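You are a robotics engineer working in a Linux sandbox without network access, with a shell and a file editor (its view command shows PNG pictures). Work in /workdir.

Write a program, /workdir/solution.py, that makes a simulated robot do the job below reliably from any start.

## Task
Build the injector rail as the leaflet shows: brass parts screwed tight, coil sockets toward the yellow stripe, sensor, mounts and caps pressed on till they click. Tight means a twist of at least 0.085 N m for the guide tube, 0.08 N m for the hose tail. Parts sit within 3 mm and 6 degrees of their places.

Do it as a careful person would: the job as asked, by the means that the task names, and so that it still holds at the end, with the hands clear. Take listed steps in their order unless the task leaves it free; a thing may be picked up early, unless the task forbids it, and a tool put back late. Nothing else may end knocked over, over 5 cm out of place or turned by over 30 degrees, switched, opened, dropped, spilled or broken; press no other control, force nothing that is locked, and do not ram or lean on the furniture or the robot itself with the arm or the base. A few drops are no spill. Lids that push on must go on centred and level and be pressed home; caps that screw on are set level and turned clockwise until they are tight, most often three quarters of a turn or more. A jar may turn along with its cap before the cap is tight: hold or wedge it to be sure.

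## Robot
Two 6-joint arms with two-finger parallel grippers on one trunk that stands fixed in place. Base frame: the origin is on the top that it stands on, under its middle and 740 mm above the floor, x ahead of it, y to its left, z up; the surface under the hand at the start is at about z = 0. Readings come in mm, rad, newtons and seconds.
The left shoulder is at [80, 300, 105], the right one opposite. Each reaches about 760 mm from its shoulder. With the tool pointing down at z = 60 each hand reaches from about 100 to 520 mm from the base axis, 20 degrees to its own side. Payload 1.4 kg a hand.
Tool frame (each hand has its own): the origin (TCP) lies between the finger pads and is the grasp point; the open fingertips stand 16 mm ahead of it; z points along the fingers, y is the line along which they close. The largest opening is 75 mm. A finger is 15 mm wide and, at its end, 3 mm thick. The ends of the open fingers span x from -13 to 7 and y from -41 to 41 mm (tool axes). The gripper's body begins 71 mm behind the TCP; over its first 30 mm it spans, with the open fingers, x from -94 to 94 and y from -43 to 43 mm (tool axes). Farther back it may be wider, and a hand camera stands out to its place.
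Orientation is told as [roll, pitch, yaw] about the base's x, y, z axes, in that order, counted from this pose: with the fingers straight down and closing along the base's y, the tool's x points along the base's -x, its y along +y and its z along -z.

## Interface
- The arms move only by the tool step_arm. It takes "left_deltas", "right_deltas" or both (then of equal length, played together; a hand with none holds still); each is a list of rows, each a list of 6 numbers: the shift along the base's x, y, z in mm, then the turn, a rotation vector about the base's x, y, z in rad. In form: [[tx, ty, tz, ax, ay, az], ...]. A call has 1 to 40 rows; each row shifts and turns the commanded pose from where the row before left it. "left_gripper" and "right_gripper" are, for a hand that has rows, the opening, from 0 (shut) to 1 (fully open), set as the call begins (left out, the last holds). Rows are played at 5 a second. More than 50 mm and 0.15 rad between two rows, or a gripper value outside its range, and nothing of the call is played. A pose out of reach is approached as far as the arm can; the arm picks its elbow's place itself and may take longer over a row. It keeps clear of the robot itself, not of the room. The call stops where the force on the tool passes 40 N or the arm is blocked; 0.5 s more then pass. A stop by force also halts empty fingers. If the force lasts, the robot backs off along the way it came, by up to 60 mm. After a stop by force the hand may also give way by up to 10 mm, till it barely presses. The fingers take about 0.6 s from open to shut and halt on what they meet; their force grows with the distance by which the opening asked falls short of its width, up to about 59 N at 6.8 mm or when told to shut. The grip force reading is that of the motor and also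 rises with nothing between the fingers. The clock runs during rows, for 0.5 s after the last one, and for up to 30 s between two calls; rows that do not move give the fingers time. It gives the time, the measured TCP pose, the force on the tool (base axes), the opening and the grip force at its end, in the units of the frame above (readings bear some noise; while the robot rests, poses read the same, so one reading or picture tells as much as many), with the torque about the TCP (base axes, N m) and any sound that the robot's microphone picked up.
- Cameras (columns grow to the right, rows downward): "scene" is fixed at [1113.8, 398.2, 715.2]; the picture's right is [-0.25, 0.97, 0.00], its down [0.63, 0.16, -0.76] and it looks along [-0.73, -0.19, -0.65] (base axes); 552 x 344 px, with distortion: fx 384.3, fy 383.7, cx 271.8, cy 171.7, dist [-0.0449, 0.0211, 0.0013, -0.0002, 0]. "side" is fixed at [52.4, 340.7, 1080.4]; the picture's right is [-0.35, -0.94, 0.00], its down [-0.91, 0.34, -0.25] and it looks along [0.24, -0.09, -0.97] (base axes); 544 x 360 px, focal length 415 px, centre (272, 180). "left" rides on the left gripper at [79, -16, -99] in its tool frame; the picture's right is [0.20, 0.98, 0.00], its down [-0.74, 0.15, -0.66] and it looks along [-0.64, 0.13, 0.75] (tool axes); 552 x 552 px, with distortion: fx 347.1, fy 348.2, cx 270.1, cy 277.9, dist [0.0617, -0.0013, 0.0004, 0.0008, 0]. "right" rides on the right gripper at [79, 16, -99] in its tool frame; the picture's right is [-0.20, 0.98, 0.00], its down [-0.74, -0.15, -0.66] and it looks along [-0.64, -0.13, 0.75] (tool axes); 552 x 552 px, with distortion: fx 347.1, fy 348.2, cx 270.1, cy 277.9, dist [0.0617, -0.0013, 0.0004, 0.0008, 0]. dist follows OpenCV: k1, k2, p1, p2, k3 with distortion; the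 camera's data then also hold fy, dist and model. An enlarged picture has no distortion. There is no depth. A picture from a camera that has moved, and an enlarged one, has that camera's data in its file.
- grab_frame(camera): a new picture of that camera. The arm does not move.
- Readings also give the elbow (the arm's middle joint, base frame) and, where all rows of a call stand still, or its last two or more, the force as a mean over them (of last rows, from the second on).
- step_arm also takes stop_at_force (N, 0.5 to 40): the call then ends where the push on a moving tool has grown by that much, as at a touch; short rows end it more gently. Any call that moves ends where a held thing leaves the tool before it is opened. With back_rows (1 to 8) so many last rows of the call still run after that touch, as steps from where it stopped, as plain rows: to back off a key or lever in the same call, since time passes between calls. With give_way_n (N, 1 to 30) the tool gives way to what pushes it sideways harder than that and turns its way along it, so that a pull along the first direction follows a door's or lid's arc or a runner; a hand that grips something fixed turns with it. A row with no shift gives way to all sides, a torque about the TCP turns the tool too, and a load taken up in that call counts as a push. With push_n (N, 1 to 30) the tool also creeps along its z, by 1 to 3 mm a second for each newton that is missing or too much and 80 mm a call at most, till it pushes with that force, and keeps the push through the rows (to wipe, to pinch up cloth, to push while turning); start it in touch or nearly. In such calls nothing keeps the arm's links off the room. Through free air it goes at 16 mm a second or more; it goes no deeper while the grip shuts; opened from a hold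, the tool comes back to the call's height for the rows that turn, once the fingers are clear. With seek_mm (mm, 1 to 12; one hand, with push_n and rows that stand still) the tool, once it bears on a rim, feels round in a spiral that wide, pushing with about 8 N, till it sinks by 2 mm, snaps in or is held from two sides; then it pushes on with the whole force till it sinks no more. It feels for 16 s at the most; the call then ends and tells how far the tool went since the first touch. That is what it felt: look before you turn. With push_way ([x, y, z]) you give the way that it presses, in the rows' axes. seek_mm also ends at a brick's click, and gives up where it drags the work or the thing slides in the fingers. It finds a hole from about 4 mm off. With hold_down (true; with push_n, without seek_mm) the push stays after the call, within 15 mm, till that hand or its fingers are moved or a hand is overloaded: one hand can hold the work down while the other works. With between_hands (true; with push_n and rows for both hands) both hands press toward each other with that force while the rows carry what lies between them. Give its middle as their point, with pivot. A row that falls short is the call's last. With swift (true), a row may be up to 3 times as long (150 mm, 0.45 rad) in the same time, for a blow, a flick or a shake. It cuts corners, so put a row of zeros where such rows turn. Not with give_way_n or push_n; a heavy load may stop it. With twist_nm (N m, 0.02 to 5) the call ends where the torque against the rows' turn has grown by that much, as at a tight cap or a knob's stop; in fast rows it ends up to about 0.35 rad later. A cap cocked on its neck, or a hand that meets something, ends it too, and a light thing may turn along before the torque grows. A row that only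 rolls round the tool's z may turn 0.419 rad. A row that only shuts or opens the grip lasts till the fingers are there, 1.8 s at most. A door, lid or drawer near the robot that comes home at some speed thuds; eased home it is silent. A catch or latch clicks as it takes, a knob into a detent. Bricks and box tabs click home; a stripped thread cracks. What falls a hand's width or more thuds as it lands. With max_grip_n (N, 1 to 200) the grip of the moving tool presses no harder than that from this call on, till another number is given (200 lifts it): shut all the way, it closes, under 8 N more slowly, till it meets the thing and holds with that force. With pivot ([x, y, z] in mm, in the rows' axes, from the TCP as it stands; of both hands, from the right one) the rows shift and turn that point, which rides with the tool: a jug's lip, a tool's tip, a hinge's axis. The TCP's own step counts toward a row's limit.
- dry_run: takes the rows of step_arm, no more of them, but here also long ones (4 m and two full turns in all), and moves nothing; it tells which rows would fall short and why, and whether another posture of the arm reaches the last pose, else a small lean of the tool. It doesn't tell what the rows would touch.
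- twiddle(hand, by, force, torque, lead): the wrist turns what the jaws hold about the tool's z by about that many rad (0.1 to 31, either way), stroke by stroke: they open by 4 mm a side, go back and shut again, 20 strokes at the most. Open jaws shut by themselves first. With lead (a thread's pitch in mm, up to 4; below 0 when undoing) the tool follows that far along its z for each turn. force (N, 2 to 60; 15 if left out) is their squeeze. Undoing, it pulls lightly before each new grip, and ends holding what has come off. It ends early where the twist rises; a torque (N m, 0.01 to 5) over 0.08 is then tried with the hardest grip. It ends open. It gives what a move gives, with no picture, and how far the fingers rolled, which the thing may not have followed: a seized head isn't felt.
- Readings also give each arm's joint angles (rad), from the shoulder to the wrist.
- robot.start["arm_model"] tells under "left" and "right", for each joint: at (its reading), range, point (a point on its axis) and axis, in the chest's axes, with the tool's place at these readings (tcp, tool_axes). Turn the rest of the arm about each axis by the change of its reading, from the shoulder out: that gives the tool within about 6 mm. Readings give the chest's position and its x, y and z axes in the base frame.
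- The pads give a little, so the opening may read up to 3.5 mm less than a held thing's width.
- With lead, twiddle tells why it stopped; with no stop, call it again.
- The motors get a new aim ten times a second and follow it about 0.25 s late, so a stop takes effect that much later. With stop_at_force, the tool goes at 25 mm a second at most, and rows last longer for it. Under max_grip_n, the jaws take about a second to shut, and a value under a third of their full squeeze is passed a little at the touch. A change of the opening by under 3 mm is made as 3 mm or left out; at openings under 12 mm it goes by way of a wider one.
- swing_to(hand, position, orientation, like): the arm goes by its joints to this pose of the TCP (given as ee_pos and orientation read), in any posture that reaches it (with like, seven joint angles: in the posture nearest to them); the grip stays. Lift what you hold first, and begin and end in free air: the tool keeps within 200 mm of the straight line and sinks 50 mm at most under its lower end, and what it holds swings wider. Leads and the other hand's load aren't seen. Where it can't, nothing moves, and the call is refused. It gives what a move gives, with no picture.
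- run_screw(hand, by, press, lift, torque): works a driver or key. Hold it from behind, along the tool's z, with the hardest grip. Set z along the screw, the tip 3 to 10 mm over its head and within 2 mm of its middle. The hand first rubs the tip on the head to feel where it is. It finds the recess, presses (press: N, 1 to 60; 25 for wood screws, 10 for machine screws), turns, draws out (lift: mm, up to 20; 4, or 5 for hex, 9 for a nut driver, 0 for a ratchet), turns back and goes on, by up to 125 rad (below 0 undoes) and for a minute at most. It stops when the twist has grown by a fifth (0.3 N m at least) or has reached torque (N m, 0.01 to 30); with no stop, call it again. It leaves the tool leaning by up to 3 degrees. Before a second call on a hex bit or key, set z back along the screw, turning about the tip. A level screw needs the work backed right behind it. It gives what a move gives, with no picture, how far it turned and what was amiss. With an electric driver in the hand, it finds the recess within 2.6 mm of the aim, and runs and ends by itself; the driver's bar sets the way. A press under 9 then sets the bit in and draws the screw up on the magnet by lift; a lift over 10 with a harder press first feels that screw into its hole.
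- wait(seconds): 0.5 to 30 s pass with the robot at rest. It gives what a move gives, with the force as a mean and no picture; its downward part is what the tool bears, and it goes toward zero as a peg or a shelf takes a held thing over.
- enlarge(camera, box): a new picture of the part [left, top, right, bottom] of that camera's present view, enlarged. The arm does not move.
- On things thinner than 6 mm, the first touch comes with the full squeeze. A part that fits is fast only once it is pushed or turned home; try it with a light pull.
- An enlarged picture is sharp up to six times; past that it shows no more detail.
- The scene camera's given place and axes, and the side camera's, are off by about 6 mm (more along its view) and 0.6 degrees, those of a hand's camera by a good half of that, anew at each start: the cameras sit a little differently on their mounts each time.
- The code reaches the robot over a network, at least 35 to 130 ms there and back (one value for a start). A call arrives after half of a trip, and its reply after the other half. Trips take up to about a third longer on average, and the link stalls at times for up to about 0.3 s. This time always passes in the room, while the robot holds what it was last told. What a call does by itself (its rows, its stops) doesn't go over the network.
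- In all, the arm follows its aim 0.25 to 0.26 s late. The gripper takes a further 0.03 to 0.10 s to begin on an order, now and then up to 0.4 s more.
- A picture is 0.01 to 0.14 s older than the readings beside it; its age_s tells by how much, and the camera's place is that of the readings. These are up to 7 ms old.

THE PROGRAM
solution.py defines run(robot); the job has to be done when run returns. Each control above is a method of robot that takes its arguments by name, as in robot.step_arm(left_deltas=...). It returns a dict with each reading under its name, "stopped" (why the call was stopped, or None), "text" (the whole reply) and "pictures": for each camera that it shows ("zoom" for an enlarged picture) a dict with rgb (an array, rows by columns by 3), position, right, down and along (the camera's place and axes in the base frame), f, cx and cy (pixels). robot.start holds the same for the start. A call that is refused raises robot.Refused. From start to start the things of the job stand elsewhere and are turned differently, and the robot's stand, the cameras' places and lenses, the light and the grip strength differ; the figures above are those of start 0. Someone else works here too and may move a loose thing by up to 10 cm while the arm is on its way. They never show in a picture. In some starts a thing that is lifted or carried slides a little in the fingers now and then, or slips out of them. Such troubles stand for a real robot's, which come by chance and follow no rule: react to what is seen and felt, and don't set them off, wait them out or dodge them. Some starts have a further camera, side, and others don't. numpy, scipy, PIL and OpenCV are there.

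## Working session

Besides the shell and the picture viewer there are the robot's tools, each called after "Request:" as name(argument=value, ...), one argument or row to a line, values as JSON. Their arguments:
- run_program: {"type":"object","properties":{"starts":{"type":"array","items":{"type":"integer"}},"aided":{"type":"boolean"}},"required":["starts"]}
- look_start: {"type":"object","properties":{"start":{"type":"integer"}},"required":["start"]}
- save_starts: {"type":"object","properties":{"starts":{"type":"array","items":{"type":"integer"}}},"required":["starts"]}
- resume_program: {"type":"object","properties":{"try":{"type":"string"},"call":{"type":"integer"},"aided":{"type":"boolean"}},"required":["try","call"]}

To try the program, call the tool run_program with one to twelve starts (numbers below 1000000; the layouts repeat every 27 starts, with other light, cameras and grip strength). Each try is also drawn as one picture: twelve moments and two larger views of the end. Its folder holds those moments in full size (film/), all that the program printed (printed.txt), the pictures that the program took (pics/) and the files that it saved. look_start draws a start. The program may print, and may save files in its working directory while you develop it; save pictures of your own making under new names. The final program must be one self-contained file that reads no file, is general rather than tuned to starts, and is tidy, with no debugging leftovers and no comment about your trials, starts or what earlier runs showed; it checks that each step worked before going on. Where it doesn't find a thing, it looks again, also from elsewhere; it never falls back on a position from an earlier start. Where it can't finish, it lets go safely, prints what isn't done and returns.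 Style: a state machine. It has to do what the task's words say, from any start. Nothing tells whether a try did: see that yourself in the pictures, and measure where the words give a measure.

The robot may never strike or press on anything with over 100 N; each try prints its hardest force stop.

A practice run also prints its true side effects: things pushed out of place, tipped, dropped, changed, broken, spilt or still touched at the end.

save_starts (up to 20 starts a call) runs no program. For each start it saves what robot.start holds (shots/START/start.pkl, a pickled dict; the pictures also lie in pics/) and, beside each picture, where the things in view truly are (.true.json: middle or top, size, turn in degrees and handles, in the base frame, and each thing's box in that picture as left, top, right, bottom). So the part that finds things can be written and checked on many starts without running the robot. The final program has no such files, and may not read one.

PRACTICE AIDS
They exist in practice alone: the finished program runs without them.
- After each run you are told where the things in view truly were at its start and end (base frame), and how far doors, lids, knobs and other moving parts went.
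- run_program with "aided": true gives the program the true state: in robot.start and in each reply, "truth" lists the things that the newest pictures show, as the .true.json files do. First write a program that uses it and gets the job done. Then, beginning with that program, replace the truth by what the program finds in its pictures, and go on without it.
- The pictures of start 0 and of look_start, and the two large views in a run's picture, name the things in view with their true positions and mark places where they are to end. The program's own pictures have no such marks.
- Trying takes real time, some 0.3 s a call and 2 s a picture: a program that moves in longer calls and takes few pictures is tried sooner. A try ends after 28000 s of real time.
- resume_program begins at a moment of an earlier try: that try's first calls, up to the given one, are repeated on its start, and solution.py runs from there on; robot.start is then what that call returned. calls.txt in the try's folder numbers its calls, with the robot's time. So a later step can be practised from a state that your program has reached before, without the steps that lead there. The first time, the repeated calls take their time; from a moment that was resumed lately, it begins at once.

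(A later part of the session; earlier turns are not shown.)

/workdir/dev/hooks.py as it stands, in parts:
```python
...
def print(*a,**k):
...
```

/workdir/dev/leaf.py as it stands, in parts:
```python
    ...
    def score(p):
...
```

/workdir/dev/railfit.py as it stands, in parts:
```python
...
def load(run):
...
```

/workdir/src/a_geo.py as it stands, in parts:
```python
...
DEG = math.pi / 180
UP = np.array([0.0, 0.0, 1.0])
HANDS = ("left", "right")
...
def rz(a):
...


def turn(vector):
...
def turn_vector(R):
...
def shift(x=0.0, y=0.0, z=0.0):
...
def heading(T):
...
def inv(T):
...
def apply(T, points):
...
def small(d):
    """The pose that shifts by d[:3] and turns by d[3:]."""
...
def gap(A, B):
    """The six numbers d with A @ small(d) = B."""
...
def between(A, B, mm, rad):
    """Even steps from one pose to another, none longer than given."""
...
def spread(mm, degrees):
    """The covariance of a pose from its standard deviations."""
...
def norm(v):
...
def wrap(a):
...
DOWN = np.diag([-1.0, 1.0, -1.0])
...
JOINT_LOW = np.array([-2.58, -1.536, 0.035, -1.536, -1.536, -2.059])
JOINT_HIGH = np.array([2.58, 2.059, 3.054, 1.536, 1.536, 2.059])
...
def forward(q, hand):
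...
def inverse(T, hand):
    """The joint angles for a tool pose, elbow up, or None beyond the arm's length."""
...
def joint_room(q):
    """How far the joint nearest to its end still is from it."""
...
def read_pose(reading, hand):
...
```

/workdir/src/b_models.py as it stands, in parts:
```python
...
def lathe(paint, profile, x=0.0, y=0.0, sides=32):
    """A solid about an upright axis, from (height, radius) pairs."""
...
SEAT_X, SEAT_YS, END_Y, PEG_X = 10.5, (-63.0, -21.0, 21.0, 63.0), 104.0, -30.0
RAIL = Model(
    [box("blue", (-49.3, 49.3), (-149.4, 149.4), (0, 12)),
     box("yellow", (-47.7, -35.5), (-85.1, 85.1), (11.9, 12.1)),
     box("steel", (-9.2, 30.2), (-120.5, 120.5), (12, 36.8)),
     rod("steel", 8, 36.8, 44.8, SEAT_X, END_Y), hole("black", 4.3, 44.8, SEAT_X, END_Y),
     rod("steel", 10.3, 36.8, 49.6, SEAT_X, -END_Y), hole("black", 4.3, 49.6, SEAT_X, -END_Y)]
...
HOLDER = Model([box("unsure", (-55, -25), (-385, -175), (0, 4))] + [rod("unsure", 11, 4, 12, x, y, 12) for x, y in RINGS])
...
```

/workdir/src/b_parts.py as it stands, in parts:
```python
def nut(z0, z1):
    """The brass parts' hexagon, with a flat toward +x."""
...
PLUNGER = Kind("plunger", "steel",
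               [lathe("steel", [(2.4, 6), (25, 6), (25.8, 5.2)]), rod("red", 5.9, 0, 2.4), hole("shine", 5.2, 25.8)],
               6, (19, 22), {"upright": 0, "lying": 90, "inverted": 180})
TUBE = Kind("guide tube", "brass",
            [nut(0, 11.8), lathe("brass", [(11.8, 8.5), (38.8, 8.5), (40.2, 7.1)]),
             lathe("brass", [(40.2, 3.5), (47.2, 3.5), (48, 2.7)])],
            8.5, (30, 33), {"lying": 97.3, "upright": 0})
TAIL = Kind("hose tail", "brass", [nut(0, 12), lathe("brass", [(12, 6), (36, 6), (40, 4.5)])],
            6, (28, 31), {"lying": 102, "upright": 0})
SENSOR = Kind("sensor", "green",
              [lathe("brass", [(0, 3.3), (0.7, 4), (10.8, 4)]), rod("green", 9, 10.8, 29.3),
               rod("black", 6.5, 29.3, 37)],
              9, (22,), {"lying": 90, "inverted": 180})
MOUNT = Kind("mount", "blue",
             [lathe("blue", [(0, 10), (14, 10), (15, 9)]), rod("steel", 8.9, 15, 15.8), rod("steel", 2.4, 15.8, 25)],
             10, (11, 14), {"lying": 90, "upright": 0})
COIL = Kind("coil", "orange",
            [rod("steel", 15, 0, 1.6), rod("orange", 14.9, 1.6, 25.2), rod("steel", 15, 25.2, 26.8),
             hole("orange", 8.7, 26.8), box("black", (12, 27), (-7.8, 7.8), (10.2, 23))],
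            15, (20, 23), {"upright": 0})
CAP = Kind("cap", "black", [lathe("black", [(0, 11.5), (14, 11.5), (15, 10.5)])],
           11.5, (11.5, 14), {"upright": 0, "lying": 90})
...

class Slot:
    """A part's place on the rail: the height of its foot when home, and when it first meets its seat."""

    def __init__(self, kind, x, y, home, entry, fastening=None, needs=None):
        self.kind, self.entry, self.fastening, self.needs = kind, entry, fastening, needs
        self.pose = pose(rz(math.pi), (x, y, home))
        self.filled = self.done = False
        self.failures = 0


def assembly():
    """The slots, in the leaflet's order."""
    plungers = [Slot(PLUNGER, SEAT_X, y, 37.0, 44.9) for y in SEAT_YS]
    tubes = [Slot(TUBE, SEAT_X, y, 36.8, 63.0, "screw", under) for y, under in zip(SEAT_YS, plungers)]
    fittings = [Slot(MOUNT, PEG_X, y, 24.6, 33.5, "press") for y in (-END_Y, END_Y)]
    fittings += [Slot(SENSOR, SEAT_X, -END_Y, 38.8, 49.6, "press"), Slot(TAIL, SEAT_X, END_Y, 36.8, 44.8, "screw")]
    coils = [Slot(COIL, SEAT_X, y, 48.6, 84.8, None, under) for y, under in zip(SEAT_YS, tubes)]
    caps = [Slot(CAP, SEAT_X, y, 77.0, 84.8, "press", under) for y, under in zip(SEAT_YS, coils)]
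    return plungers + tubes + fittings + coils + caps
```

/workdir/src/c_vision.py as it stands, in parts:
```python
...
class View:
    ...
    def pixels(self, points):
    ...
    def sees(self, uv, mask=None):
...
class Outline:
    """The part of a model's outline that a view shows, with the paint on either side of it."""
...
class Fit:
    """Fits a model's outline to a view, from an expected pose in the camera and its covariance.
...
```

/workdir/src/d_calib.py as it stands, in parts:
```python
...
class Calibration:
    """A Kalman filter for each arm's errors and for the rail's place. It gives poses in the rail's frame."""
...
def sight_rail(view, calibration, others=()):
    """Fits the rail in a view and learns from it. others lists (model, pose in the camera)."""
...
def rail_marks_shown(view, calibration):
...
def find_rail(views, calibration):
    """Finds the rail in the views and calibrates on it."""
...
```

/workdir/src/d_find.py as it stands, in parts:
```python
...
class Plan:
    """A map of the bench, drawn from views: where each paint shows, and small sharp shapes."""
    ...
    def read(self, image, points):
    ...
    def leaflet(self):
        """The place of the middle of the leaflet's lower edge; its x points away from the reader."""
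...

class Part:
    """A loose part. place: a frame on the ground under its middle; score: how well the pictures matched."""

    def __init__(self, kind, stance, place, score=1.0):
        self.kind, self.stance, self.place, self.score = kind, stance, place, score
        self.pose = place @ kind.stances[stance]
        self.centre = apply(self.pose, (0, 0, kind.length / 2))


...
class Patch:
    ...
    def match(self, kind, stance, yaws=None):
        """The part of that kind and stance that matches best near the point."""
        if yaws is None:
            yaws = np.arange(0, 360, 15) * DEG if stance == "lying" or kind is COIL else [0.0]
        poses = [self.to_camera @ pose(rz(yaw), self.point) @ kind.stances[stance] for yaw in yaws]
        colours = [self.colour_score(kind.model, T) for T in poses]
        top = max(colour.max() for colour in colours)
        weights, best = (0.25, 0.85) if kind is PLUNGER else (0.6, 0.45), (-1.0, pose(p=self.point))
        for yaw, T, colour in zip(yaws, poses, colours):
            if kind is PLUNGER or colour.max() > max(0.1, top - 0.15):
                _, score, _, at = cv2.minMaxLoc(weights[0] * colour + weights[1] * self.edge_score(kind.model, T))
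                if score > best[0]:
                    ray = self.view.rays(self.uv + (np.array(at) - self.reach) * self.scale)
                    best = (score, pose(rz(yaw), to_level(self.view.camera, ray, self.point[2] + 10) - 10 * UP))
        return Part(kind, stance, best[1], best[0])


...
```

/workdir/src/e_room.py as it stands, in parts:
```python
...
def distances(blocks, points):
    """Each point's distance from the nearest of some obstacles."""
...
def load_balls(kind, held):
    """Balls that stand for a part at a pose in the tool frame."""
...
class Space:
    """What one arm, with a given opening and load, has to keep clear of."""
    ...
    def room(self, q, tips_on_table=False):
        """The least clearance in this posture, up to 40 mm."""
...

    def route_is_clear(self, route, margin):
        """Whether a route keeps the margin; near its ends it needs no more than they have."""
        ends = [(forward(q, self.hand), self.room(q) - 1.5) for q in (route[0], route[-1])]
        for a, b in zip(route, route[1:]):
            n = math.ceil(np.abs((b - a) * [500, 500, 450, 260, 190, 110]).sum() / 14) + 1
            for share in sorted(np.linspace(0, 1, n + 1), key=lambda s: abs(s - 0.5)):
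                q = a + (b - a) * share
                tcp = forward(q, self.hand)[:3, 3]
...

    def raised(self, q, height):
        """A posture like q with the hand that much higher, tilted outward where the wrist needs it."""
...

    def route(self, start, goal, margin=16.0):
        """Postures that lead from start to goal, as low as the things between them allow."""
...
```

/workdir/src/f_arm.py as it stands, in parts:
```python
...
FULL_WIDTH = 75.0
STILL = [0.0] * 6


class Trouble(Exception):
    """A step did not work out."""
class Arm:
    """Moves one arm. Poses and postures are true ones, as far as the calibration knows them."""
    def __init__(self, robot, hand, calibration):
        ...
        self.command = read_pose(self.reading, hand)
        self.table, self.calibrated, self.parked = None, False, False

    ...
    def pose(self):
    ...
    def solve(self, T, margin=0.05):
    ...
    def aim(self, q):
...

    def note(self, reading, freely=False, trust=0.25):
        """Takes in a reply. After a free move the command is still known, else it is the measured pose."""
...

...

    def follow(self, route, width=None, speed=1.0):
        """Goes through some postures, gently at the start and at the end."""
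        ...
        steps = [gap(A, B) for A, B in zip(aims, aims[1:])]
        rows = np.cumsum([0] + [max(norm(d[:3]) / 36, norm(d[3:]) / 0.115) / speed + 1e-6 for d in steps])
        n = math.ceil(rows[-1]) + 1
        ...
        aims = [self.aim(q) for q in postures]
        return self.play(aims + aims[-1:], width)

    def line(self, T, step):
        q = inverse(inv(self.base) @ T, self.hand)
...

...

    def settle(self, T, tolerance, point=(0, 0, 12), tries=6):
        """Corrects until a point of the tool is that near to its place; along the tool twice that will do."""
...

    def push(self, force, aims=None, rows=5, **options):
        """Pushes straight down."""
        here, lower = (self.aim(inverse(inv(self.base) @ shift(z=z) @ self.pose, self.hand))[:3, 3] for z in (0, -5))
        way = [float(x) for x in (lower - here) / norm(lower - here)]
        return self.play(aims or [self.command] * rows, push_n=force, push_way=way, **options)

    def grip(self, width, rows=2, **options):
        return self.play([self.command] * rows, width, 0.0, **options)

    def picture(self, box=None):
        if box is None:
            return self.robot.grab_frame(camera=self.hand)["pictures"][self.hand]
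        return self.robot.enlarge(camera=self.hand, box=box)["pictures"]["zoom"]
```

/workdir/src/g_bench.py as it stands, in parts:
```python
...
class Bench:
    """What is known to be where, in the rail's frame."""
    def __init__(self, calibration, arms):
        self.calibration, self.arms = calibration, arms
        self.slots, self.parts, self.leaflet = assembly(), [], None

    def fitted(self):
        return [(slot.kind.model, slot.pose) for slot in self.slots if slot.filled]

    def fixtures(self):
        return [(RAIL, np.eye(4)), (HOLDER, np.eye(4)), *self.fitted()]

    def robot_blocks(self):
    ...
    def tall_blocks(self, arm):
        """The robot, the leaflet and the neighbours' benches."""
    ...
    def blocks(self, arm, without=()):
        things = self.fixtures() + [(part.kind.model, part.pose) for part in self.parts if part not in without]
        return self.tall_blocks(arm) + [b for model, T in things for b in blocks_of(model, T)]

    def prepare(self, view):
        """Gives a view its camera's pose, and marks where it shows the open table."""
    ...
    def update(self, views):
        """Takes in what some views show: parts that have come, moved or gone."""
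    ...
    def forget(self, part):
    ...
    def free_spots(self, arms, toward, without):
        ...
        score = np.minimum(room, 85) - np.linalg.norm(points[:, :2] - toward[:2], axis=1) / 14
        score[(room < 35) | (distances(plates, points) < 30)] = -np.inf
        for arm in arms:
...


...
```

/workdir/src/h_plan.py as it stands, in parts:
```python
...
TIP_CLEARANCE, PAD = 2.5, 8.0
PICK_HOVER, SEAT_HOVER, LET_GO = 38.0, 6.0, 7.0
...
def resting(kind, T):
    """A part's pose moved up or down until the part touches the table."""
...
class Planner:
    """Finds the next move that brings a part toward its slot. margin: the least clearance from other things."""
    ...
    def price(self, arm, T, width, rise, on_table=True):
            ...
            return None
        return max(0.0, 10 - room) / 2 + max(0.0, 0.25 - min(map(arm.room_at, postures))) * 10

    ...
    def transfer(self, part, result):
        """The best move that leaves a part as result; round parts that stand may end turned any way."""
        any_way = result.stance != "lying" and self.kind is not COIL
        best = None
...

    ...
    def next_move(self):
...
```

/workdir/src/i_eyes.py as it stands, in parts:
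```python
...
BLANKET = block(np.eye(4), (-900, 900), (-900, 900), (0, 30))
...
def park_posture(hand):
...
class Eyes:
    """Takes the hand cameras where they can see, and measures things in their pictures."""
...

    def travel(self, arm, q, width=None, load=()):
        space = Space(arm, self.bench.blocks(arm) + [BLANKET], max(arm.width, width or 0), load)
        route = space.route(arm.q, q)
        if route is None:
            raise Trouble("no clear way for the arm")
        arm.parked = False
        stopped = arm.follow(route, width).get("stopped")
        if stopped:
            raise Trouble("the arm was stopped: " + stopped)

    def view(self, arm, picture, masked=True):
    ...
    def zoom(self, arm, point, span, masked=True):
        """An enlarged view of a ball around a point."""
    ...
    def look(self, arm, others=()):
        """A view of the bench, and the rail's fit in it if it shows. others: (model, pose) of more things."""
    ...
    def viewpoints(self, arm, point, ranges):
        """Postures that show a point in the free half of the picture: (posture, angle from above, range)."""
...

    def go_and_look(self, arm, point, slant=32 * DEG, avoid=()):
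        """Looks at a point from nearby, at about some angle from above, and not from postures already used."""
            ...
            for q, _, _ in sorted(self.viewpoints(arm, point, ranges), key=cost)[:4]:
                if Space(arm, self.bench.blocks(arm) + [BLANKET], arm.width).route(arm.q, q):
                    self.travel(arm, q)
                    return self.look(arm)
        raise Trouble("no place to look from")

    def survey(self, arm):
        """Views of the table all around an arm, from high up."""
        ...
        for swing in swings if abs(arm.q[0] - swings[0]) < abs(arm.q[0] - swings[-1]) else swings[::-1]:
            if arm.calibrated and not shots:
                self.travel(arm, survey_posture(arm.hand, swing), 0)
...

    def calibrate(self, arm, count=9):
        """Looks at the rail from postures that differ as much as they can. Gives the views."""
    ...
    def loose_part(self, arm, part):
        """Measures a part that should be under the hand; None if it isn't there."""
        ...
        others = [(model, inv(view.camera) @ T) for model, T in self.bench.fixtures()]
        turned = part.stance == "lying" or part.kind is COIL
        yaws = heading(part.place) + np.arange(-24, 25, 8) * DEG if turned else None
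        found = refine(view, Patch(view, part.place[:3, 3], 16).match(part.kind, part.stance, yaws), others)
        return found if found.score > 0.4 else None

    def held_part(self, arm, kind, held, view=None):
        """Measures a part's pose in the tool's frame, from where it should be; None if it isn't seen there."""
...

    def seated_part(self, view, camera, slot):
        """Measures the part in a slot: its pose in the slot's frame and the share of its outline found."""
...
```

```bash
cd /workdir && python3 - <<'E'
p='src/b_parts.py';s=open(p).read()
s=s.replace('''[nut(0, 12), lathe("brass", [(12, 6), (36, 6), (40, 4.5)])],
            6, (28, 31), {"lying": 102, "upright": 0})''','''[nut(0, 14.3), lathe("brass", [(14.3, 5.3), (22, 6.3), (33, 6.3), (40, 5)])],
            6.3, (29, 32), {"lying": 104, "upright": 0})''')
i=s.index('class Slot:')
s=s[:i]+'''class Slot:
    """A part's place on the rail, with the height of its foot when home, set on loosely, and meeting its seat."""

    def __init__(self, kind, x, y, home, rest, entry, fastening=None, needs=None):
        self.kind, self.rest, self.entry, self.fastening, self.needs = kind, rest, entry, fastening, needs
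        self.pose = self.seen = pose(rz(math.pi), (x, y, home))
        self.filled = self.fast = self.done = False
        self.effort = 0


def assembly():
    """The slots, in the leaflet's order."""
    plungers = [Slot(PLUNGER, SEAT_X, y, 38, 38, 45) for y in SEAT_YS]
    tubes = [Slot(TUBE, SEAT_X, y, 38, 42, 64, "screw", under) for y, under in zip(SEAT_YS, plungers)]
    fittings = [Slot(MOUNT, PEG_X, y, 26, 30, 34, "press") for y in (-END_Y, END_Y)]
    fittings += [Slot(SENSOR, SEAT_X, -END_Y, 40, 45, 50, "press"), Slot(TAIL, SEAT_X, END_Y, 38, 42, 45, "screw")]
    coils = [Slot(COIL, SEAT_X, y, 50, 50, 86, None, under) for y, under in zip(SEAT_YS, tubes)]
    caps = [Slot(CAP, SEAT_X, y, 78, 82, 86, "press", under) for y, under in zip(SEAT_YS, coils)]
    return plungers + tubes + fittings + coils + caps


'''
open(p,'w').write(s)

p='src/d_find.py';s=open(p).read()
s=s.replace('''        if yaws is None:
            yaws = np.arange(0, 360, 15) * DEG if stance == "lying" or kind is COIL else [0.0]
''','''        if yaws is None:
            yaws = np.arange(0, 360 if directed(kind, stance) else 60 if kind.paint == "brass" else 1, 15) * DEG
''')
s=s.replace('''class Part:
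''','''def directed(kind, stance):
    """Whether it matters how a part is turned on the table."""
    return stance == "lying" or kind is COIL


class Part:
''')
s=s.replace('''        self.kind, self.stance, self.place, self.score = kind, stance, place, score
''','''        self.kind, self.stance, self.place, self.score = kind, stance, place, score
        self.setbacks = 0
''')
open(p,'w').write(s)

p='src/e_room.py';s=open(p).read()
i=s.index('    def route_is_clear');j=s.index('    def raised')
s=s[:i]+'''    def is_clear(self, route, margin, ends):
        """Whether a route keeps the margin; near the ends, given as (place, room), it needs no more than they have."""
        for a, b in zip(route, route[1:]):
            n = math.ceil(np.abs((b - a) * [500, 500, 450, 260, 190, 110]).sum() / 14) + 1
            for share in sorted(np.linspace(0, 1, n + 1), key=lambda s: abs(s - 0.5)):
                q = a + (b - a) * share
                tcp = forward(q, self.hand)[:3, 3]
                if self.room(q) < min(margin, *(room + 0.25 * norm(tcp - place) for place, room in ends)):
                    return False
        return True

'''+s[j:]
i=s.index('    def route(self')
s=s[:i]+'''    def arches(self, start, goal):
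        """Routes from start to goal that go higher and higher."""
        yield [start, goal]
        low = [forward(q, self.hand)[2, 3] for q in (start, goal)]
        for level in (65, 90, 115, 140, 170, 210):
            a, b = (self.raised(q, max(0.0, level - z)) for q, z in zip((start, goal), low))
            yield [start, a, b, goal]
            yield [start, a, self.raised((a + b) / 2, 45), b, goal]
        a, b = (self.raised(q, max(0.0, 130 - z)) for q, z in zip((start, goal), low))
        for high in ((-0.3, 1.65, 1.45), (-0.6, 1.8, 1.45)):
            folded = [np.array([q[0], *high, 0, q[5]]) for q in (start, goal)]
            yield [start, a, *folded, b, goal]
            yield [start, *folded, goal]

    def detour(self, start, goal, margin, ends):
        """A route through random postures, grown from both ends."""
        trees, random = ([[start]], [[goal]]), np.random.default_rng(0)
        for _ in range(400):
            tree = trees[random.integers(2)]
            q = np.clip(tree[random.integers(len(tree))][-1] + random.normal(0, 0.4, 6) * random.random(),
                        JOINT_LOW + 0.1, JOINT_HIGH - 0.1)
            if joint_room(q) > 0.05 and self.room(q) > margin:
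                nearest = [min(tree, key=lambda branch: norm(branch[-1] - q)) for tree in trees]
                joined = [self.is_clear([branch[-1], q], margin, ends) for branch in nearest]
                if all(joined):
                    return nearest[0] + [q] + nearest[1][::-1]
                if any(joined):
                    trees[joined.index(True)].append(nearest[joined.index(True)] + [q])
        return None

    def route(self, start, goal):
        """Postures that lead from start to goal, as low as the things between them allow; or None."""
        ends = [(forward(q, self.hand)[:3, 3], self.room(q) - 1.5) for q in (start, goal)]
        for margin in (16, 8):
            for route in self.arches(start, goal):
                if self.is_clear(route, margin, ends):
                    return route
        return self.detour(start, goal, 8, ends) or self.detour(start, goal, 3, ends)


'''
open(p,'w').write(s)

p='src/f_arm.py';s=open(p).read()
s=s.replace('''STILL = [0.0] * 6
''','''GIVE = 1.3  # mm by which the arm yields to a newton
''')
s=s.replace("self.table, self.calibrated, self.parked = None, False, False","self.table, self.calibrated, self.parked, self.snapped = None, False, False, False")
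i=s.index('    def note(');j=s.index('    def follow')
s=s[:i]+'''    def note(self, reading, trust):
        """Takes in a reply. The command is drawn toward the measured pose by some share, or more when far off."""
        self.reading = reading
        self.snapped |= "snap" in reading["text"] or "click" in reading["text"]
        d = gap(self.command, read_pose(reading, self.hand))
        if reading.get("stopped") or "out of reach" in reading["text"]:
            trust = 1.0
        elif trust:
            trust = max(trust, 1 - 3.5 / (norm(d[:3]) + 1e-9))
        self.command = self.command @ small(trust * d)

    def play(self, aims, width=None, trust=0.25, **options):
        """Plays poses, given as the readings would have them. Gives the reason for a stop, if there was one."""
        aims = [T for A, B in zip([self.command, *aims], aims) for T in between(A, B, 45, 0.145)]
        if width is not None:
            options[self.hand + "_gripper"] = float(np.clip(width / FULL_WIDTH, 0, 1))
        for first in range(0, len(aims), 40):
            rows = options[self.hand + "_deltas"] = []
            for T in aims[first:first + 40]:
                step = (*(T[:3, 3] - self.command[:3, 3]), *turn_vector(T[:3, :3] @ self.command[:3, :3].T))
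                rows.append([float(x) for x in step])
                self.command = T
            self.note(self.robot.step_arm(**options), trust)
            if self.reading.get("stopped"):
                break
        return self.reading.get("stopped")

'''+s[j:]
i=s.index('    def line(');j=s.index('    def settle')
s=s[:i]+'''    def aim_at(self, T):
        q = inverse(inv(self.base) @ T, self.hand)
        if q is None:
            raise Trouble("a pose is out of reach")
        return self.aim(q)

    def slide(self, T, step=12.0, width=None):
        """Goes straight to a pose."""
        stopped = self.play(between(self.command, self.aim_at(T), step, 0.008 * step), width)
        if stopped:
            raise Trouble("the arm was stopped: " + stopped)

'''+s[j:]
i=s.index('    def push(');j=s.index('    def picture')
s=s[:i]+'''    def push(self, force, aims=None, rows=5, **options):
        """Pushes straight down. The command then lies beyond the tool by as much as the arm yields."""
        way = (self.aim_at(shift(z=-5) @ self.pose) - self.aim_at(self.pose))[:3, 3]
        way /= norm(way)
        stopped = self.play(aims or [self.command] * rows, trust=1.0, push_n=force, push_way=way.tolist(), **options)
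        borne = np.clip(-way @ self.reading[self.hand + "_contact_force"], 0, 40)
        self.command = shift(*way * GIVE * borne * (not stopped)) @ self.command
        return stopped

    def grip(self, width):
        self.play([self.command], width, 0.0)

    def rise(self, height, width=None):
        """Goes straight up, by less where the arm's reach ends."""
        for share in (1.0, 0.6, 0.3):
            T = shift(z=height * share) @ self.pose
            if self.solve(T, 0) is not None:
                self.slide(T, 10, width)
                self.settle(T, 4.0, tries=2)
                break

'''+s[j:]
s=s.replace('''        return self.play(aims + aims[-1:], width)''','''        stopped = self.play(aims + aims[-1:], width)
        if stopped:
            raise Trouble("the arm was stopped: " + stopped)''')
s=s.replace("def follow(self, route, width=None, speed=1.0):","def follow(self, route, width=None):").replace(" / speed + 1e-6"," + 1e-6")
open(p,'w').write(s)

p='src/i_eyes.py';s=open(p).read()
s=s.replace('''        stopped = arm.follow(route, width).get("stopped")
        if stopped:
            raise Trouble("the arm was stopped: " + stopped)
''','''        arm.follow(route, width)
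''')
s=s.replace('''        space = Space(arm, self.bench.blocks(arm) + [BLANKET], max(arm.width, width or 0), load)
        route = space.route(arm.q, q)
''','''        space = Space(arm, self.bench.blocks(arm) + [BLANKET], max(arm.width, width or 0), load)
        route = None if q is None else space.route(arm.q, q)
''')
s=s.replace('''        turned = part.stance == "lying" or part.kind is COIL
        yaws = heading(part.place) + np.arange(-24, 25, 8) * DEG if turned else None
''','''        yaws = heading(part.place) + np.arange(-24, 25, 8) * DEG if directed(part.kind, part.stance) else None
''')
s=s.replace("return found if found.score > 0.4 else None","return found if found.score > 0.5 else None")
i=s.index('    def seated_part')
s=s[:i]+'''    def seated_part(self, arm, slot):
        """Measures the pose of the part in a slot from where the hand is; None if it isn't seen there."""
        view, rail = self.look(arm)
        camera = view.camera if rail is None else inv(rail.pose)
        if slot.kind is COIL:
            view = self.zoom(arm, apply(slot.pose, (0, 0, 15)), 45)
        things = [(model, inv(camera) @ T) for model, T in self.bench.fixtures() if T is not slot.seen]
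        yaws = range(0, 60, 12) if slot.fastening == "screw" else range(-24, 25, 12) if slot.kind is COIL else [0]
        reach = view.f / norm(slot.pose[:3, 3] - camera[:3, 3])

        def edges_near(T):
            outline = Outline(view, slot.kind.model, T, things)
            found, strength = outline.search(T, 1.5 * reach)
            miss = np.linalg.norm(found - view.pixels(apply(T, outline.points)), axis=1)
            return (outline.weight * strength / (1 + (miss / reach) ** 2)).sum() / (outline.weight.sum() + 5)
        guesses = [inv(camera) @ slot.pose @ pose(rz(yaw * DEG), (0, 0, z)) for z in range(0, 12, 2) for yaw in yaws]
        fits = [Fit(view, slot.kind.model, T, spread((0.6, 0.6, 2), (2, 2, 8)), 2 * reach, things)
                for T in sorted(guesses, key=edges_near)[-3:]]
        fit = max(fits, key=lambda fit: fit.support)
        return camera @ fit.pose if fit.support > 0.45 and fit.length > 12 else None


'''
open(p,'w').write(s)

p='src/g_bench.py';s=open(p).read()
s=s.replace("self.slots, self.parts, self.leaflet = assembly(), [], None","self.slots, self.parts, self.leaflet, self.failed_poses = assembly(), [], None, []")
s=s.replace("(slot.kind.model, slot.pose) for slot","(slot.kind.model, slot.seen) for slot")
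s=s.replace('''        score[(room < 35)''','''        score -= np.maximum(150 - distances(self.tall_blocks(arms[0]), points + 140 * UP), 0) * 0.5
        score[(room < 35)''')
open(p,'w').write(s)

p='src/h_plan.py';s=open(p).read()
s=s.replace('''        return max(0.0, 10 - room) / 2 + max(0.0, 0.25 - min(map(arm.room_at, postures))) * 10''','''        failures = sum(max(0.0, 1 - norm(gap(T, other) * [1, 1, 1, 40, 40, 40]) / 40) for other in self.bench.failed_poses)
        return max(0.0, 10 - room) / 2 + max(0.0, 0.25 - min(map(arm.room_at, postures))) * 10 + 8 * failures''')
s=s.replace('any_way = result.stance != "lying" and self.kind is not COIL','any_way = not directed(self.kind, result.stance)')
open(p,'w').write(s)
E
cat > src/j_job.py <<'E'
# ------------------------------------------------------------------- the job

MOST_EFFORT = 24
THREAD = 8 * math.pi
TIGHT_TWIST = 0.1
PROOF_TURN = 30 * DEG


def centred(kind, held):
    """A part's pose in the tool's frame after the closing fingers have centred and squared it."""
    axis = held[:3, 2]
    point = apply(held, (0, 0, -(held[:3, 3] - [0, 0, PAD]) @ axis))
    square = turn(np.cross(axis, axis * [1, 0, 1] / norm(axis * [1, 0, 1])))
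    return pose(square, point * [1, 0, 1]) @ shift(*-point) @ held


class Job:
    """The state machine. Each state is a method that returns the next state."""

    def __init__(self, robot):
        self.robot, self.calibration = robot, Calibration(robot.start)
        self.arms = [Arm(robot, hand, self.calibration) for hand in HANDS]
        self.bench = Bench(self.calibration, self.arms)
        self.eyes = Eyes(self.bench)
        self.arm = self.arms[0]
        self.slot = self.part = self.move = self.held = self.aimed = self.taken_at = None
        self.offset, self.reviews = np.eye(4), 0

    def run(self):
        state = self.start
        while state:
            try:
                state = state()
            except (Trouble, self.robot.Refused) as trouble:
                print("Trouble:", trouble)
                state = self.recover

    # Helpers

    def use(self, arm):
        for other in self.arms:
            if other is not arm and not other.parked:
                self.eyes.travel(other, park_posture(other.hand))
                other.parked = True
        self.arm = arm
        return arm

    def spend(self, effort):
        """Counts the work on the present slot, so that it can't go on for ever."""
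        self.slot.effort += effort
        if self.slot.effort > MOST_EFFORT:
            raise Trouble("too many attempts at the " + self.slot.kind.name)

    def wake(self, arm):
        """Gets an arm ready that has not worked yet, and takes in what it sees."""
        views = self.eyes.survey(self.use(arm))
        for view in sorted(views, key=lambda view: -rail_marks_shown(view, self.calibration)):
            sight_rail(view, self.calibration)
        views += self.eyes.calibrate(arm)
        self.bench.update([self.bench.prepare(view) for view in views])

    def carry(self, T):
        self.eyes.travel(self.arm, self.arm.solve(T, 0), load=load_balls(self.part.kind, self.held))
        if not self.holding():
            raise Trouble("lost the " + self.part.kind.name)

    def holding(self):
        return self.held is not None and self.arm.width > 2 * self.part.kind.radius - 5

    def tool_for(self, target):
        """The tool's pose that brings the held part to a pose, given for the grasp as it was planned."""
        spin = 0 if self.part.kind is COIL else heading(inv(self.held) @ self.move.grasp.held)
        return inv(self.offset) @ target @ inv(self.held @ pose(rz(spin)))

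    def foot(self):
        return (self.offset @ self.arm.pose @ self.held)[:3, 3]

    def upright(self, yaw, z):
        return pose(rz(yaw) @ DOWN, (*self.slot.pose[:2, 3], z))

    def free_yaws(self, z, width):
        """The yaws at which the tool can stand upright over the slot, as {yaw: posture}, clockwise in order."""
        space = Space(self.arm, self.bench.blocks(self.arm, [self.slot]), width)
        postures = {yaw: self.arm.solve(self.upright(yaw, z), 0.1) for yaw in np.arange(0, 360, 5) * DEG}
        free = [(yaw, q) for yaw, q in postures.items() if q is not None and space.room(q) > 0.5
                and self.arm.solve(self.upright(yaw, z + 30), 0.02) is not None]
        if not free:
            raise Trouble("no room over the " + self.slot.kind.name)
        return dict(sorted(free, key=lambda pair: -pair[1][5]))

    def come_down(self, yaw, z, width):
        arm, T = self.arm, self.upright(yaw, z)
        self.eyes.travel(arm, arm.solve(shift(z=30) @ T, 0), width)
        arm.settle(shift(z=30) @ T, 2.0, tries=2)
        arm.slide(T, 8)
        arm.settle(T, 1.0, tries=3)

    def arc(self, first, last, z):
        yaws = np.linspace(first, last, math.ceil(abs(last - first) / 0.135) + 2)[1:]
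        return [self.arm.aim_at(self.upright(yaw, z)) for yaw in yaws]

    def stroke(self, first, sweep, z, width, pushing=False, **options):
        """Grips the part in the slot, turns it clockwise, lets go and turns back. Gives the turn and any stop."""
        arm = self.arm
        arm.settle(self.upright(first, z), 1.0, tries=3)
        arm.grip(0)
        if arm.width < 2 * self.slot.kind.radius - 5:
            raise Trouble("the fingers missed the " + self.slot.kind.name)
        aims = self.arc(first, first - sweep, z)
        stopped = arm.push(2, aims, **options) if pushing else arm.play(aims, **options)
        turned = sweep / 2 + wrap(first - sweep / 2 - heading(arm.pose[:3, :3] @ DOWN))
        arm.grip(width)
        arm.play(self.arc(first - turned, first, z))
        return turned, stopped

    # States

    def start(self):
        for arm in self.arms:
            arm.follow([arm.q, np.array([arm.q[0], -0.1, 1.45, 1.45, 0, 0])], 0)
        self.arms[1].follow([self.arms[1].q, park_posture("right")])
        self.arms[1].parked = True
        views = self.eyes.survey(self.arm)
        if not find_rail(views, self.calibration):
            return None
        self.bench.leaflet = Plan([self.bench.prepare(view) for view in views]).leaflet()
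        views += self.eyes.calibrate(self.arm)
        self.bench.leaflet = None
        self.bench.leaflet = Plan([self.bench.prepare(view) for view in views]).leaflet()
        self.bench.update([self.bench.prepare(view) for view in views])
        return self.choose_slot

    def choose_slot(self):
        for self.slot in self.bench.slots:
            slot = self.slot
            if not slot.done and slot.effort <= MOST_EFFORT and (slot.needs is None or slot.needs.done):
                return self.check if slot.filled else self.find
        return self.review if self.reviews < 1 else self.finish

    def find(self):
        parts = [part for part in self.bench.parts if part.kind is self.slot.kind]
        if not parts:
            return self.search
        self.spend(0.3)
        part = max(parts, key=lambda part: part.score - part.setbacks - norm(part.centre - self.arm.shoulder) / 3000)
        arm = self.use(min((arm for arm in self.arms if arm.calibrated),
                           key=lambda arm: norm(arm.shoulder - part.centre) - 200 * (arm is self.arm)))
        part.setbacks += 1
        view, _ = self.eyes.go_and_look(arm, part.centre)
        self.bench.forget(part)
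        self.bench.update([view])
        self.part = next((other for other in self.bench.parts
                          if other.kind is part.kind and norm(other.centre - part.centre) < 25), None)
        if self.part is None:
            return self.find
        self.part.setbacks = part.setbacks
        return self.plan

    def search(self):
        self.spend(6)
        asleep = [arm for arm in self.arms if not arm.calibrated]
        self.bench.update([self.bench.prepare(view) for view in self.eyes.survey(self.use(self.arms[0]))])
        if asleep and not any(part.kind is self.slot.kind for part in self.bench.parts):
            self.wake(asleep[0])
        return self.find

    def plan(self):
        self.spend(1)
        arms = [arm for arm in self.arms if arm.calibrated]
        for group, margin in ((arms, 4.0), (self.arms, 4.0), (self.arms, 1.5)):
            self.move = Planner(self.bench, group, self.part, self.slot, margin).next_move()
            if self.move and not self.move.arm.calibrated:
                self.wake(self.move.arm)
                return self.find
            if self.move:
                return self.pick
        raise Trouble("no way to take the " + self.part.kind.name)

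    def pick(self):
        arm, grasp, kind = self.use(self.move.arm), self.move.grasp, self.part.kind
        self.aimed = self.part.place @ grasp.tool
        self.eyes.travel(arm, arm.solve(shift(z=PICK_HOVER) @ self.aimed, 0), self.move.opening)
        found = self.eyes.loose_part(arm, self.part)
        if found is None:
            self.aimed = None
            return self.find
        turned = found if directed(kind, found.stance) else self.part
        T = self.taken_at = pose(turned.place[:3, :3], found.place[:3, 3]) @ grasp.tool
        arm.slide(shift(z=PICK_HOVER - 10) @ T)
        arm.settle(shift(z=PICK_HOVER - 10) @ T, 2.0, tries=2)
        arm.slide(T, 8)
        if arm.settle(T, 1.0, tries=3) > 6:
            raise Trouble("the hand didn't get to the " + kind.name)
        self.held, self.offset = centred(kind, inv(arm.pose) @ found.pose), np.eye(4)
        arm.grip(0)
        arm.slide(shift(z=PICK_HOVER + 12 * (found.place[2, 3] > 20)) @ T, 10)
        if not self.holding():
            raise Trouble("missed the " + kind.name)
        self.bench.forget(self.part)
        self.aimed, held = self.move.goal, self.eyes.held_part(arm, kind, self.held)
        self.held = self.held if held is None else held
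        return self.align if self.move.into else self.set_down

    def set_down(self):
        arm, move, T = self.arm, self.move, self.move.goal
        if move.result.stance != self.part.stance:
            T = self.tool_for(resting(self.part.kind, T @ move.grasp.held))
        self.carry(shift(z=PICK_HOVER) @ T)
        arm.slide(shift(z=6) @ T, 10)
        arm.slide(T, 3)
        arm.settle(T, 1.0, tries=2)
        arm.grip(move.opening)
        self.bench.parts.append(move.result)
        self.part, self.held, self.aimed = move.result, None, None
        arm.rise(PICK_HOVER)
        return self.plan if move.grasp.square else self.find

    def align(self):
        arm, slot, kind = self.arm, self.slot, self.slot.kind

        def over(height):
            return self.tool_for(shift(z=slot.entry + height - slot.pose[2, 3]) @ self.move.goal @ self.move.grasp.held)
        self.carry(over(2 * SEAT_HOVER + 4))
        arm.slide(over(SEAT_HOVER), 6)
        for _ in range(4):
            view, rail = self.eyes.look(arm, [(kind.model, arm.pose @ self.held)])
            held = self.eyes.held_part(arm, kind, self.held, None if kind is COIL else view)
            self.offset = self.offset if rail is None else inv(rail.pose) @ inv(view.camera)
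            self.held = self.held if held is None else held
            miss = norm(self.foot()[:2] - slot.pose[:2, 3])
            arm.slide(over(SEAT_HOVER - 3), 4)
            arm.settle(over(SEAT_HOVER - 3), 0.5, self.held[:3, 3], 5)
            if miss < 2.5:
                break
        if not self.holding():
            raise Trouble("lost the " + kind.name)
        return self.insert

    def insert(self):
        arm, slot = self.arm, self.slot
        stuck, arm.snapped = min((slot.rest + slot.entry) / 2, slot.rest + 6) - 1.5, False
        arm.push(3, rows=10)
        if self.foot()[2] > stuck:
            arm.push(6, rows=3, seek_mm=4)
        if not self.holding():
            raise Trouble("lost the " + slot.kind.name)
        if self.foot()[2] > stuck + 3:
            arm.rise(slot.entry + SEAT_HOVER - self.foot()[2])
            self.spend(4)
            return self.align
        slot.filled, slot.fast, slot.seen = True, arm.snapped, shift(z=slot.rest - slot.pose[2, 3]) @ slot.pose
        return self.let_go

    def let_go(self):
        arm = self.arm
        arm.slide(arm.pose, 5)
        arm.grip(2 * self.slot.kind.radius + LET_GO)
        self.held = self.aimed = None
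        arm.rise(45)
        return self.check

    def check(self):
        slot, used = self.slot, []
        self.spend(1)
        seen = self.eyes.seated_part(self.arm, slot) if norm(self.arm.pose[:3, 3] - slot.pose[:3, 3]) < 120 else None
        while seen is None and len(used) < 2:
            self.eyes.go_to_see(self.arm, slot.pose[:3, 3] + 10 * UP, avoid=used)
            used.append(self.arm.q)
            seen = self.eyes.seated_part(self.arm, slot)
        if seen is None:
            slot.filled = False
            raise Trouble("the %s is not in its place" % slot.kind.name)
        slot.seen, d = seen, gap(slot.pose, seen)
        if slot.fastening == "screw" and not (slot.fast and d[2] < 2):
            return self.screw
        if slot.fastening == "press" and not slot.fast:
            return self.press
        if slot.kind is COIL and abs(d[5]) > 2.5 * DEG:
            return self.turn_coil
        slot.done = True
        return self.choose_slot

    def screw(self):
        slot, kind = self.slot, self.slot.kind
        self.spend(2)
        width, z = 2 * kind.radius + 11, slot.pose[2, 3] + kind.grips[-1] + PAD + 3
        yaws = list(self.free_yaws(z, width))
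        runs = [list(run) for _, run in itertools.groupby(enumerate(yaws), lambda p: round(p[1] / 5 / DEG + p[0]) % 72)]
        run = max(runs, key=len)
        first, sweep, left = run[0][1], (len(run) - 1) * 5 * DEG, THREAD + 0.3
        self.come_down(first, z, width)
        for count in range(math.ceil(THREAD / max(sweep, 1.0)) + 6):
            turned, stopped = self.stroke(first, min(sweep, left), z, width, count == 0, twist_nm=TIGHT_TWIST)
            left -= turned
            if stopped or left < 0.2:
                before = self.eyes.seated_part(self.arm, slot)
                self.stroke(first, PROOF_TURN, z, width)
                after = self.eyes.seated_part(self.arm, slot)
                slot.fast = (before is not None and after is not None
                             and abs(wrap(6 * (heading(after) - heading(before)))) < 6 * 12 * DEG)
                if slot.fast:
                    break
                left = max(left - PROOF_TURN, 1.6)
        self.arm.rise(40)
        return self.check

    def press(self):
        arm, slot = self.arm, self.slot
        self.spend(2)
        z = slot.seen[2, 3] + slot.kind.length + 16 + 4
        postures = self.free_yaws(z, 0)
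        self.come_down(min(postures, key=lambda yaw: abs(postures[yaw][5]) + abs(postures[yaw][5] - arm.q[5])), z, 0)
        arm.snapped = False
        for force in (5, 11, 17, 23, 29):
            if arm.push(force, rows=4) or arm.snapped:
                break
        slot.fast = arm.snapped or force == 29
        arm.rise(35)
        return self.check

    def turn_coil(self):
        slot = self.slot
        self.spend(2)
        width, z = 2 * COIL.radius + LET_GO, slot.seen[2, 3] + COIL.grips[-1] + PAD
        postures, error = self.free_yaws(z, width), wrap(heading(slot.seen) - heading(slot.pose))
        yaw = min(postures, key=lambda yaw: abs(math.sin(yaw - error)) + 0.01 * abs(postures[yaw][5]))
        self.come_down(yaw, z, width)
        self.arm.grip(0)
        error += wrap(yaw - heading(self.arm.pose[:3, :3] @ DOWN))
        self.arm.play(self.arc(yaw, yaw - error, z))
        self.arm.grip(width)
        self.arm.rise(45)
        return self.check

    def recover(self):
        arm = self.arm
        if self.slot is None:
            return None
        self.slot.effort += 2
        if self.aimed is not None:
            self.bench.failed_poses.append(self.aimed)
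        try:
            if self.holding():
                arm.rise(20)
                self.carry(shift(z=PICK_HOVER) @ self.taken_at)
                arm.slide(self.taken_at, 6)
                self.bench.parts.append(self.part)
        except (Trouble, self.robot.Refused) as trouble:
            print("Trouble:", trouble)
        self.held = self.aimed = None
        try:
            arm.grip(min(arm.width + 12, FULL_WIDTH))
            if arm.pose[2, 3] < 130:
                arm.rise(45)
        except (Trouble, self.robot.Refused) as trouble:
            print("Trouble:", trouble)
        return self.choose_slot

    def review(self):
        self.reviews += 1
        for slot in self.bench.slots:
            slot.done &= slot.kind is not COIL
        return self.choose_slot

    def finish(self):
        self.slot = None
        for slot in self.bench.slots:
            if not slot.done:
                print("Not done: the %s at %+d mm along the rail" % (slot.kind.name, slot.pose[1, 3]))
        self.use(None)


def run(robot):
    Job(robot).run()


E
python3 - <<'E'
p='/workdir/src/i_eyes.py';s=open(p).read()
i=s.index('    def go_and_look');j=s.index('    def survey(')
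s=s[:i]+'''    def go_to_see(self, arm, point, avoid=()):
        """Takes the camera near a point, a little aslant from above, and not to postures already used."""
        def cost(option):
            q, slant, distance = option
            used = sum(max(0.0, 1 - norm(q - other)) for other in avoid)
            return abs(slant - 32 * DEG) * 4 + distance / 120 + norm(q - arm.q) / 2 + used * 6
        for ranges in ((210, 270), (340, 420, 500)):
            for q, _, _ in sorted(self.viewpoints(arm, point, ranges), key=cost)[:3]:
                if self.try_travel(arm, q):
                    return
        raise Trouble("no place to look from")

'''+s[j:]
s=s.replace('''    def travel(self, arm, q, width=None, load=()):
        space = Space(arm, self.bench.blocks(arm) + [BLANKET], max(arm.width, width or 0), load)
        route = None if q is None else space.route(arm.q, q)
        if route is None:
            raise Trouble("no clear way for the arm")
        arm.parked = False
        arm.follow(route, width)
''','''    def try_travel(self, arm, q, width=None, load=()):
        space = Space(arm, self.bench.blocks(arm) + [BLANKET], max(arm.width, width or 0), load)
        route = None if q is None else space.route(arm.q, q)
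        if route:
            arm.parked = False
            arm.follow(route, width)
        return bool(route)

    def travel(self, arm, q, width=None, load=()):
        if not self.try_travel(arm, q, width, load):
            raise Trouble("no clear way for the arm")
''')
s=s.replace('''            if Space(arm, self.bench.blocks(arm) + [BLANKET], arm.width).route(arm.q, q):
                self.travel(arm, q)
                view, fit''','''            if self.try_travel(arm, q):
                view, fit''')
s=s.replace("if arm.calibrated and not shots:","if self.calibration.x.any() and not shots:")
open(p,'w').write(s)
p='/workdir/src/j_job.py';s=open(p).read()
s=s.replace('''        view, _ = self.eyes.go_and_look(arm, part.centre)
''','''        self.eyes.go_to_see(arm, part.centre)
        view, _ = self.eyes.look(arm)
''')
open(p,'w').write(s)
p='/workdir/src/g_bench.py';s=open(p).read()
s=s.replace('''    def fitted(self):
        return [(slot.kind.model, slot.seen) for slot in self.slots if slot.filled]

    def fixtures(self):
        return [(RAIL, np.eye(4)), (HOLDER, np.eye(4)), *self.fitted()]
''','''    def fitted(self, without=()):
        return [(slot.kind.model, slot.seen) for slot in self.slots if slot.filled and slot not in without]

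    def fixtures(self, without=()):
        return [(RAIL, np.eye(4)), (HOLDER, np.eye(4)), *self.fitted(without)]
''')
s=s.replace("things = self.fixtures() + [(part.kind.model, part.pose) for part in self.parts if part not in without]","things = self.fixtures(without) + [(part.kind.model, part.pose) for part in self.parts if part not in without]")
open(p,'w').write(s)
p='/workdir/src/i_eyes.py';s=open(p).read()
s=s.replace("for model, T in self.bench.fixtures() if T is not slot.seen]","for model, T in self.bench.fixtures([slot])]")
open(p,'w').write(s)
E
grep -n "slot.seen\|slot.pose" src/[e-i]*.py | cut -c1-150
```

```text
src/g_bench.py:16:        return [(slot.kind.model, slot.seen) for slot in self.slots if slot.filled and slot not in without]
src/h_plan.py:113:            options, rise = [], self.slot.entry + 2 * SEAT_HOVER - self.slot.pose[2, 3] + 10
src/h_plan.py:115:                T = self.slot.pose @ pose(rz(spin * DEG)) @ inv(held)
src/h_plan.py:166:            target = self.slot.pose[:3, 3]
src/i_eyes.py:140:            view = self.zoom(arm, apply(slot.pose, (0, 0, 15)), 45)
src/i_eyes.py:143:        reach = view.f / norm(slot.pose[:3, 3] - camera[:3, 3])
src/i_eyes.py:150:        guesses = [inv(camera) @ slot.pose @ pose(rz(yaw * DEG), (0, 0, z)) for z in range(0, 12, 2) for yaw in yaws]
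```

```bash
cd /workdir && python3 - <<'E'
import pickle
L=pickle.load(open('dev/layouts.pkl','rb'));print(type(L),len(L));k=list(L)[0] if isinstance(L,dict) else 0
print(str(L[k])[:900])
E
ls /tmp/b*.pkl | wc -l; sed -n 1,27p dev/stats2.py | cut -c1-200
```

```text
<class 'dict'> 29
[{'name': 'plunger', 'centre': [505.0, 112.0, 13.0], 'size': [12.0, 12.0, 26.0], 'yaw': -59.0, 'tilt': 0, 'foot_top_z': [0.0, 26.0]}, {'name': 'injector coil', 'centre': [173.0, 92.0, 14.0], 'size': [30.0, 42.0, 27.0], 'yaw': 153.0, 'tilt': 0, 'foot_top_z': [0.0, 27.0]}, {'name': 'plunger', 'centre': [476.0, -133.0, 13.0], 'size': [12.0, 12.0, 26.0], 'yaw': -12.0, 'tilt': 0, 'foot_top_z': [0.0, 26.0]}, {'name': 'injector coil', 'centre': [428.0, 80.0, 14.0], 'size': [30.0, 42.0, 27.0], 'yaw': 104.0, 'tilt': 0, 'foot_top_z': [0.0, 27.0]}, {'name': 'plunger', 'centre': [406.0, 149.0, 13.0], 'size': [12.0, 12.0, 26.0], 'yaw': 46.0, 'tilt': 0, 'foot_top_z': [0.0, 26.0], 'box': [-17, 105, 21, 143]}, {'name': 'injector coil', 'centre': [379.0, 378.0, 14.0], 'size': [30.0, 42.0, 27.0], 'yaw': 15.0, 'tilt': 0, 'foot_top_z': [0.0, 27.0], 'box': [368, 142, 454, 210]}, {'name': 'plunger', 'centre':
12
import json,glob,pickle,numpy as np
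from PIL import Image, ImageDraw
L={}
for s in range(29):
    th={}
    for f in glob.glob('shots/%d/pics/*.true.json'%s):
        for t in json.load(open(f))['things']:
            th[(t['name'],tuple(t['centre']))]=t
    L[s]=list(th.values())
pickle.dump(L,open('dev/layouts.pkl','wb'))
print(sorted(t['centre'] for t in L[0])[:4],sorted(t['centre'] for t in L[27])[:4])
for s in range(27):
    o=[]
    for t in L[s]:
        x,y,_=t['centre'];a=np.hypot(x-60,y-300);b=np.hypot(x-60,y+300)
        if a>560 or a<135 or t['tilt']==90: o.append('%s(%d,%d L%d R%d%s)'%(t['name'].split()[-1],x,y,a,b,' yaw%d'%t['yaw'] if t['tilt']>45 else ''))
    print(s,' '.join(o))
im=Image.new('RGB',(1300,900),'white');d=ImageDraw.Draw(im)
col={'plunger':'gray','injector coil':'red','guide tube':'orange','coil cap':'black','hose tail':'green'}
P=lambda x,y:(900-y,850-x)
for s in range(27):
    for t in L[s]:
        u,v=P(*t['centre'][:2]);d.ellipse([u-4,v-4,u+4,v+4],fill=col[t['name']])
for y in (300,-300):
    u,v=P(60,y)
    for r in (10,470,600): d.ellipse([u-r,v-r,u+r,v+r],outline='blue')
im.save('/tmp/a.png')
```

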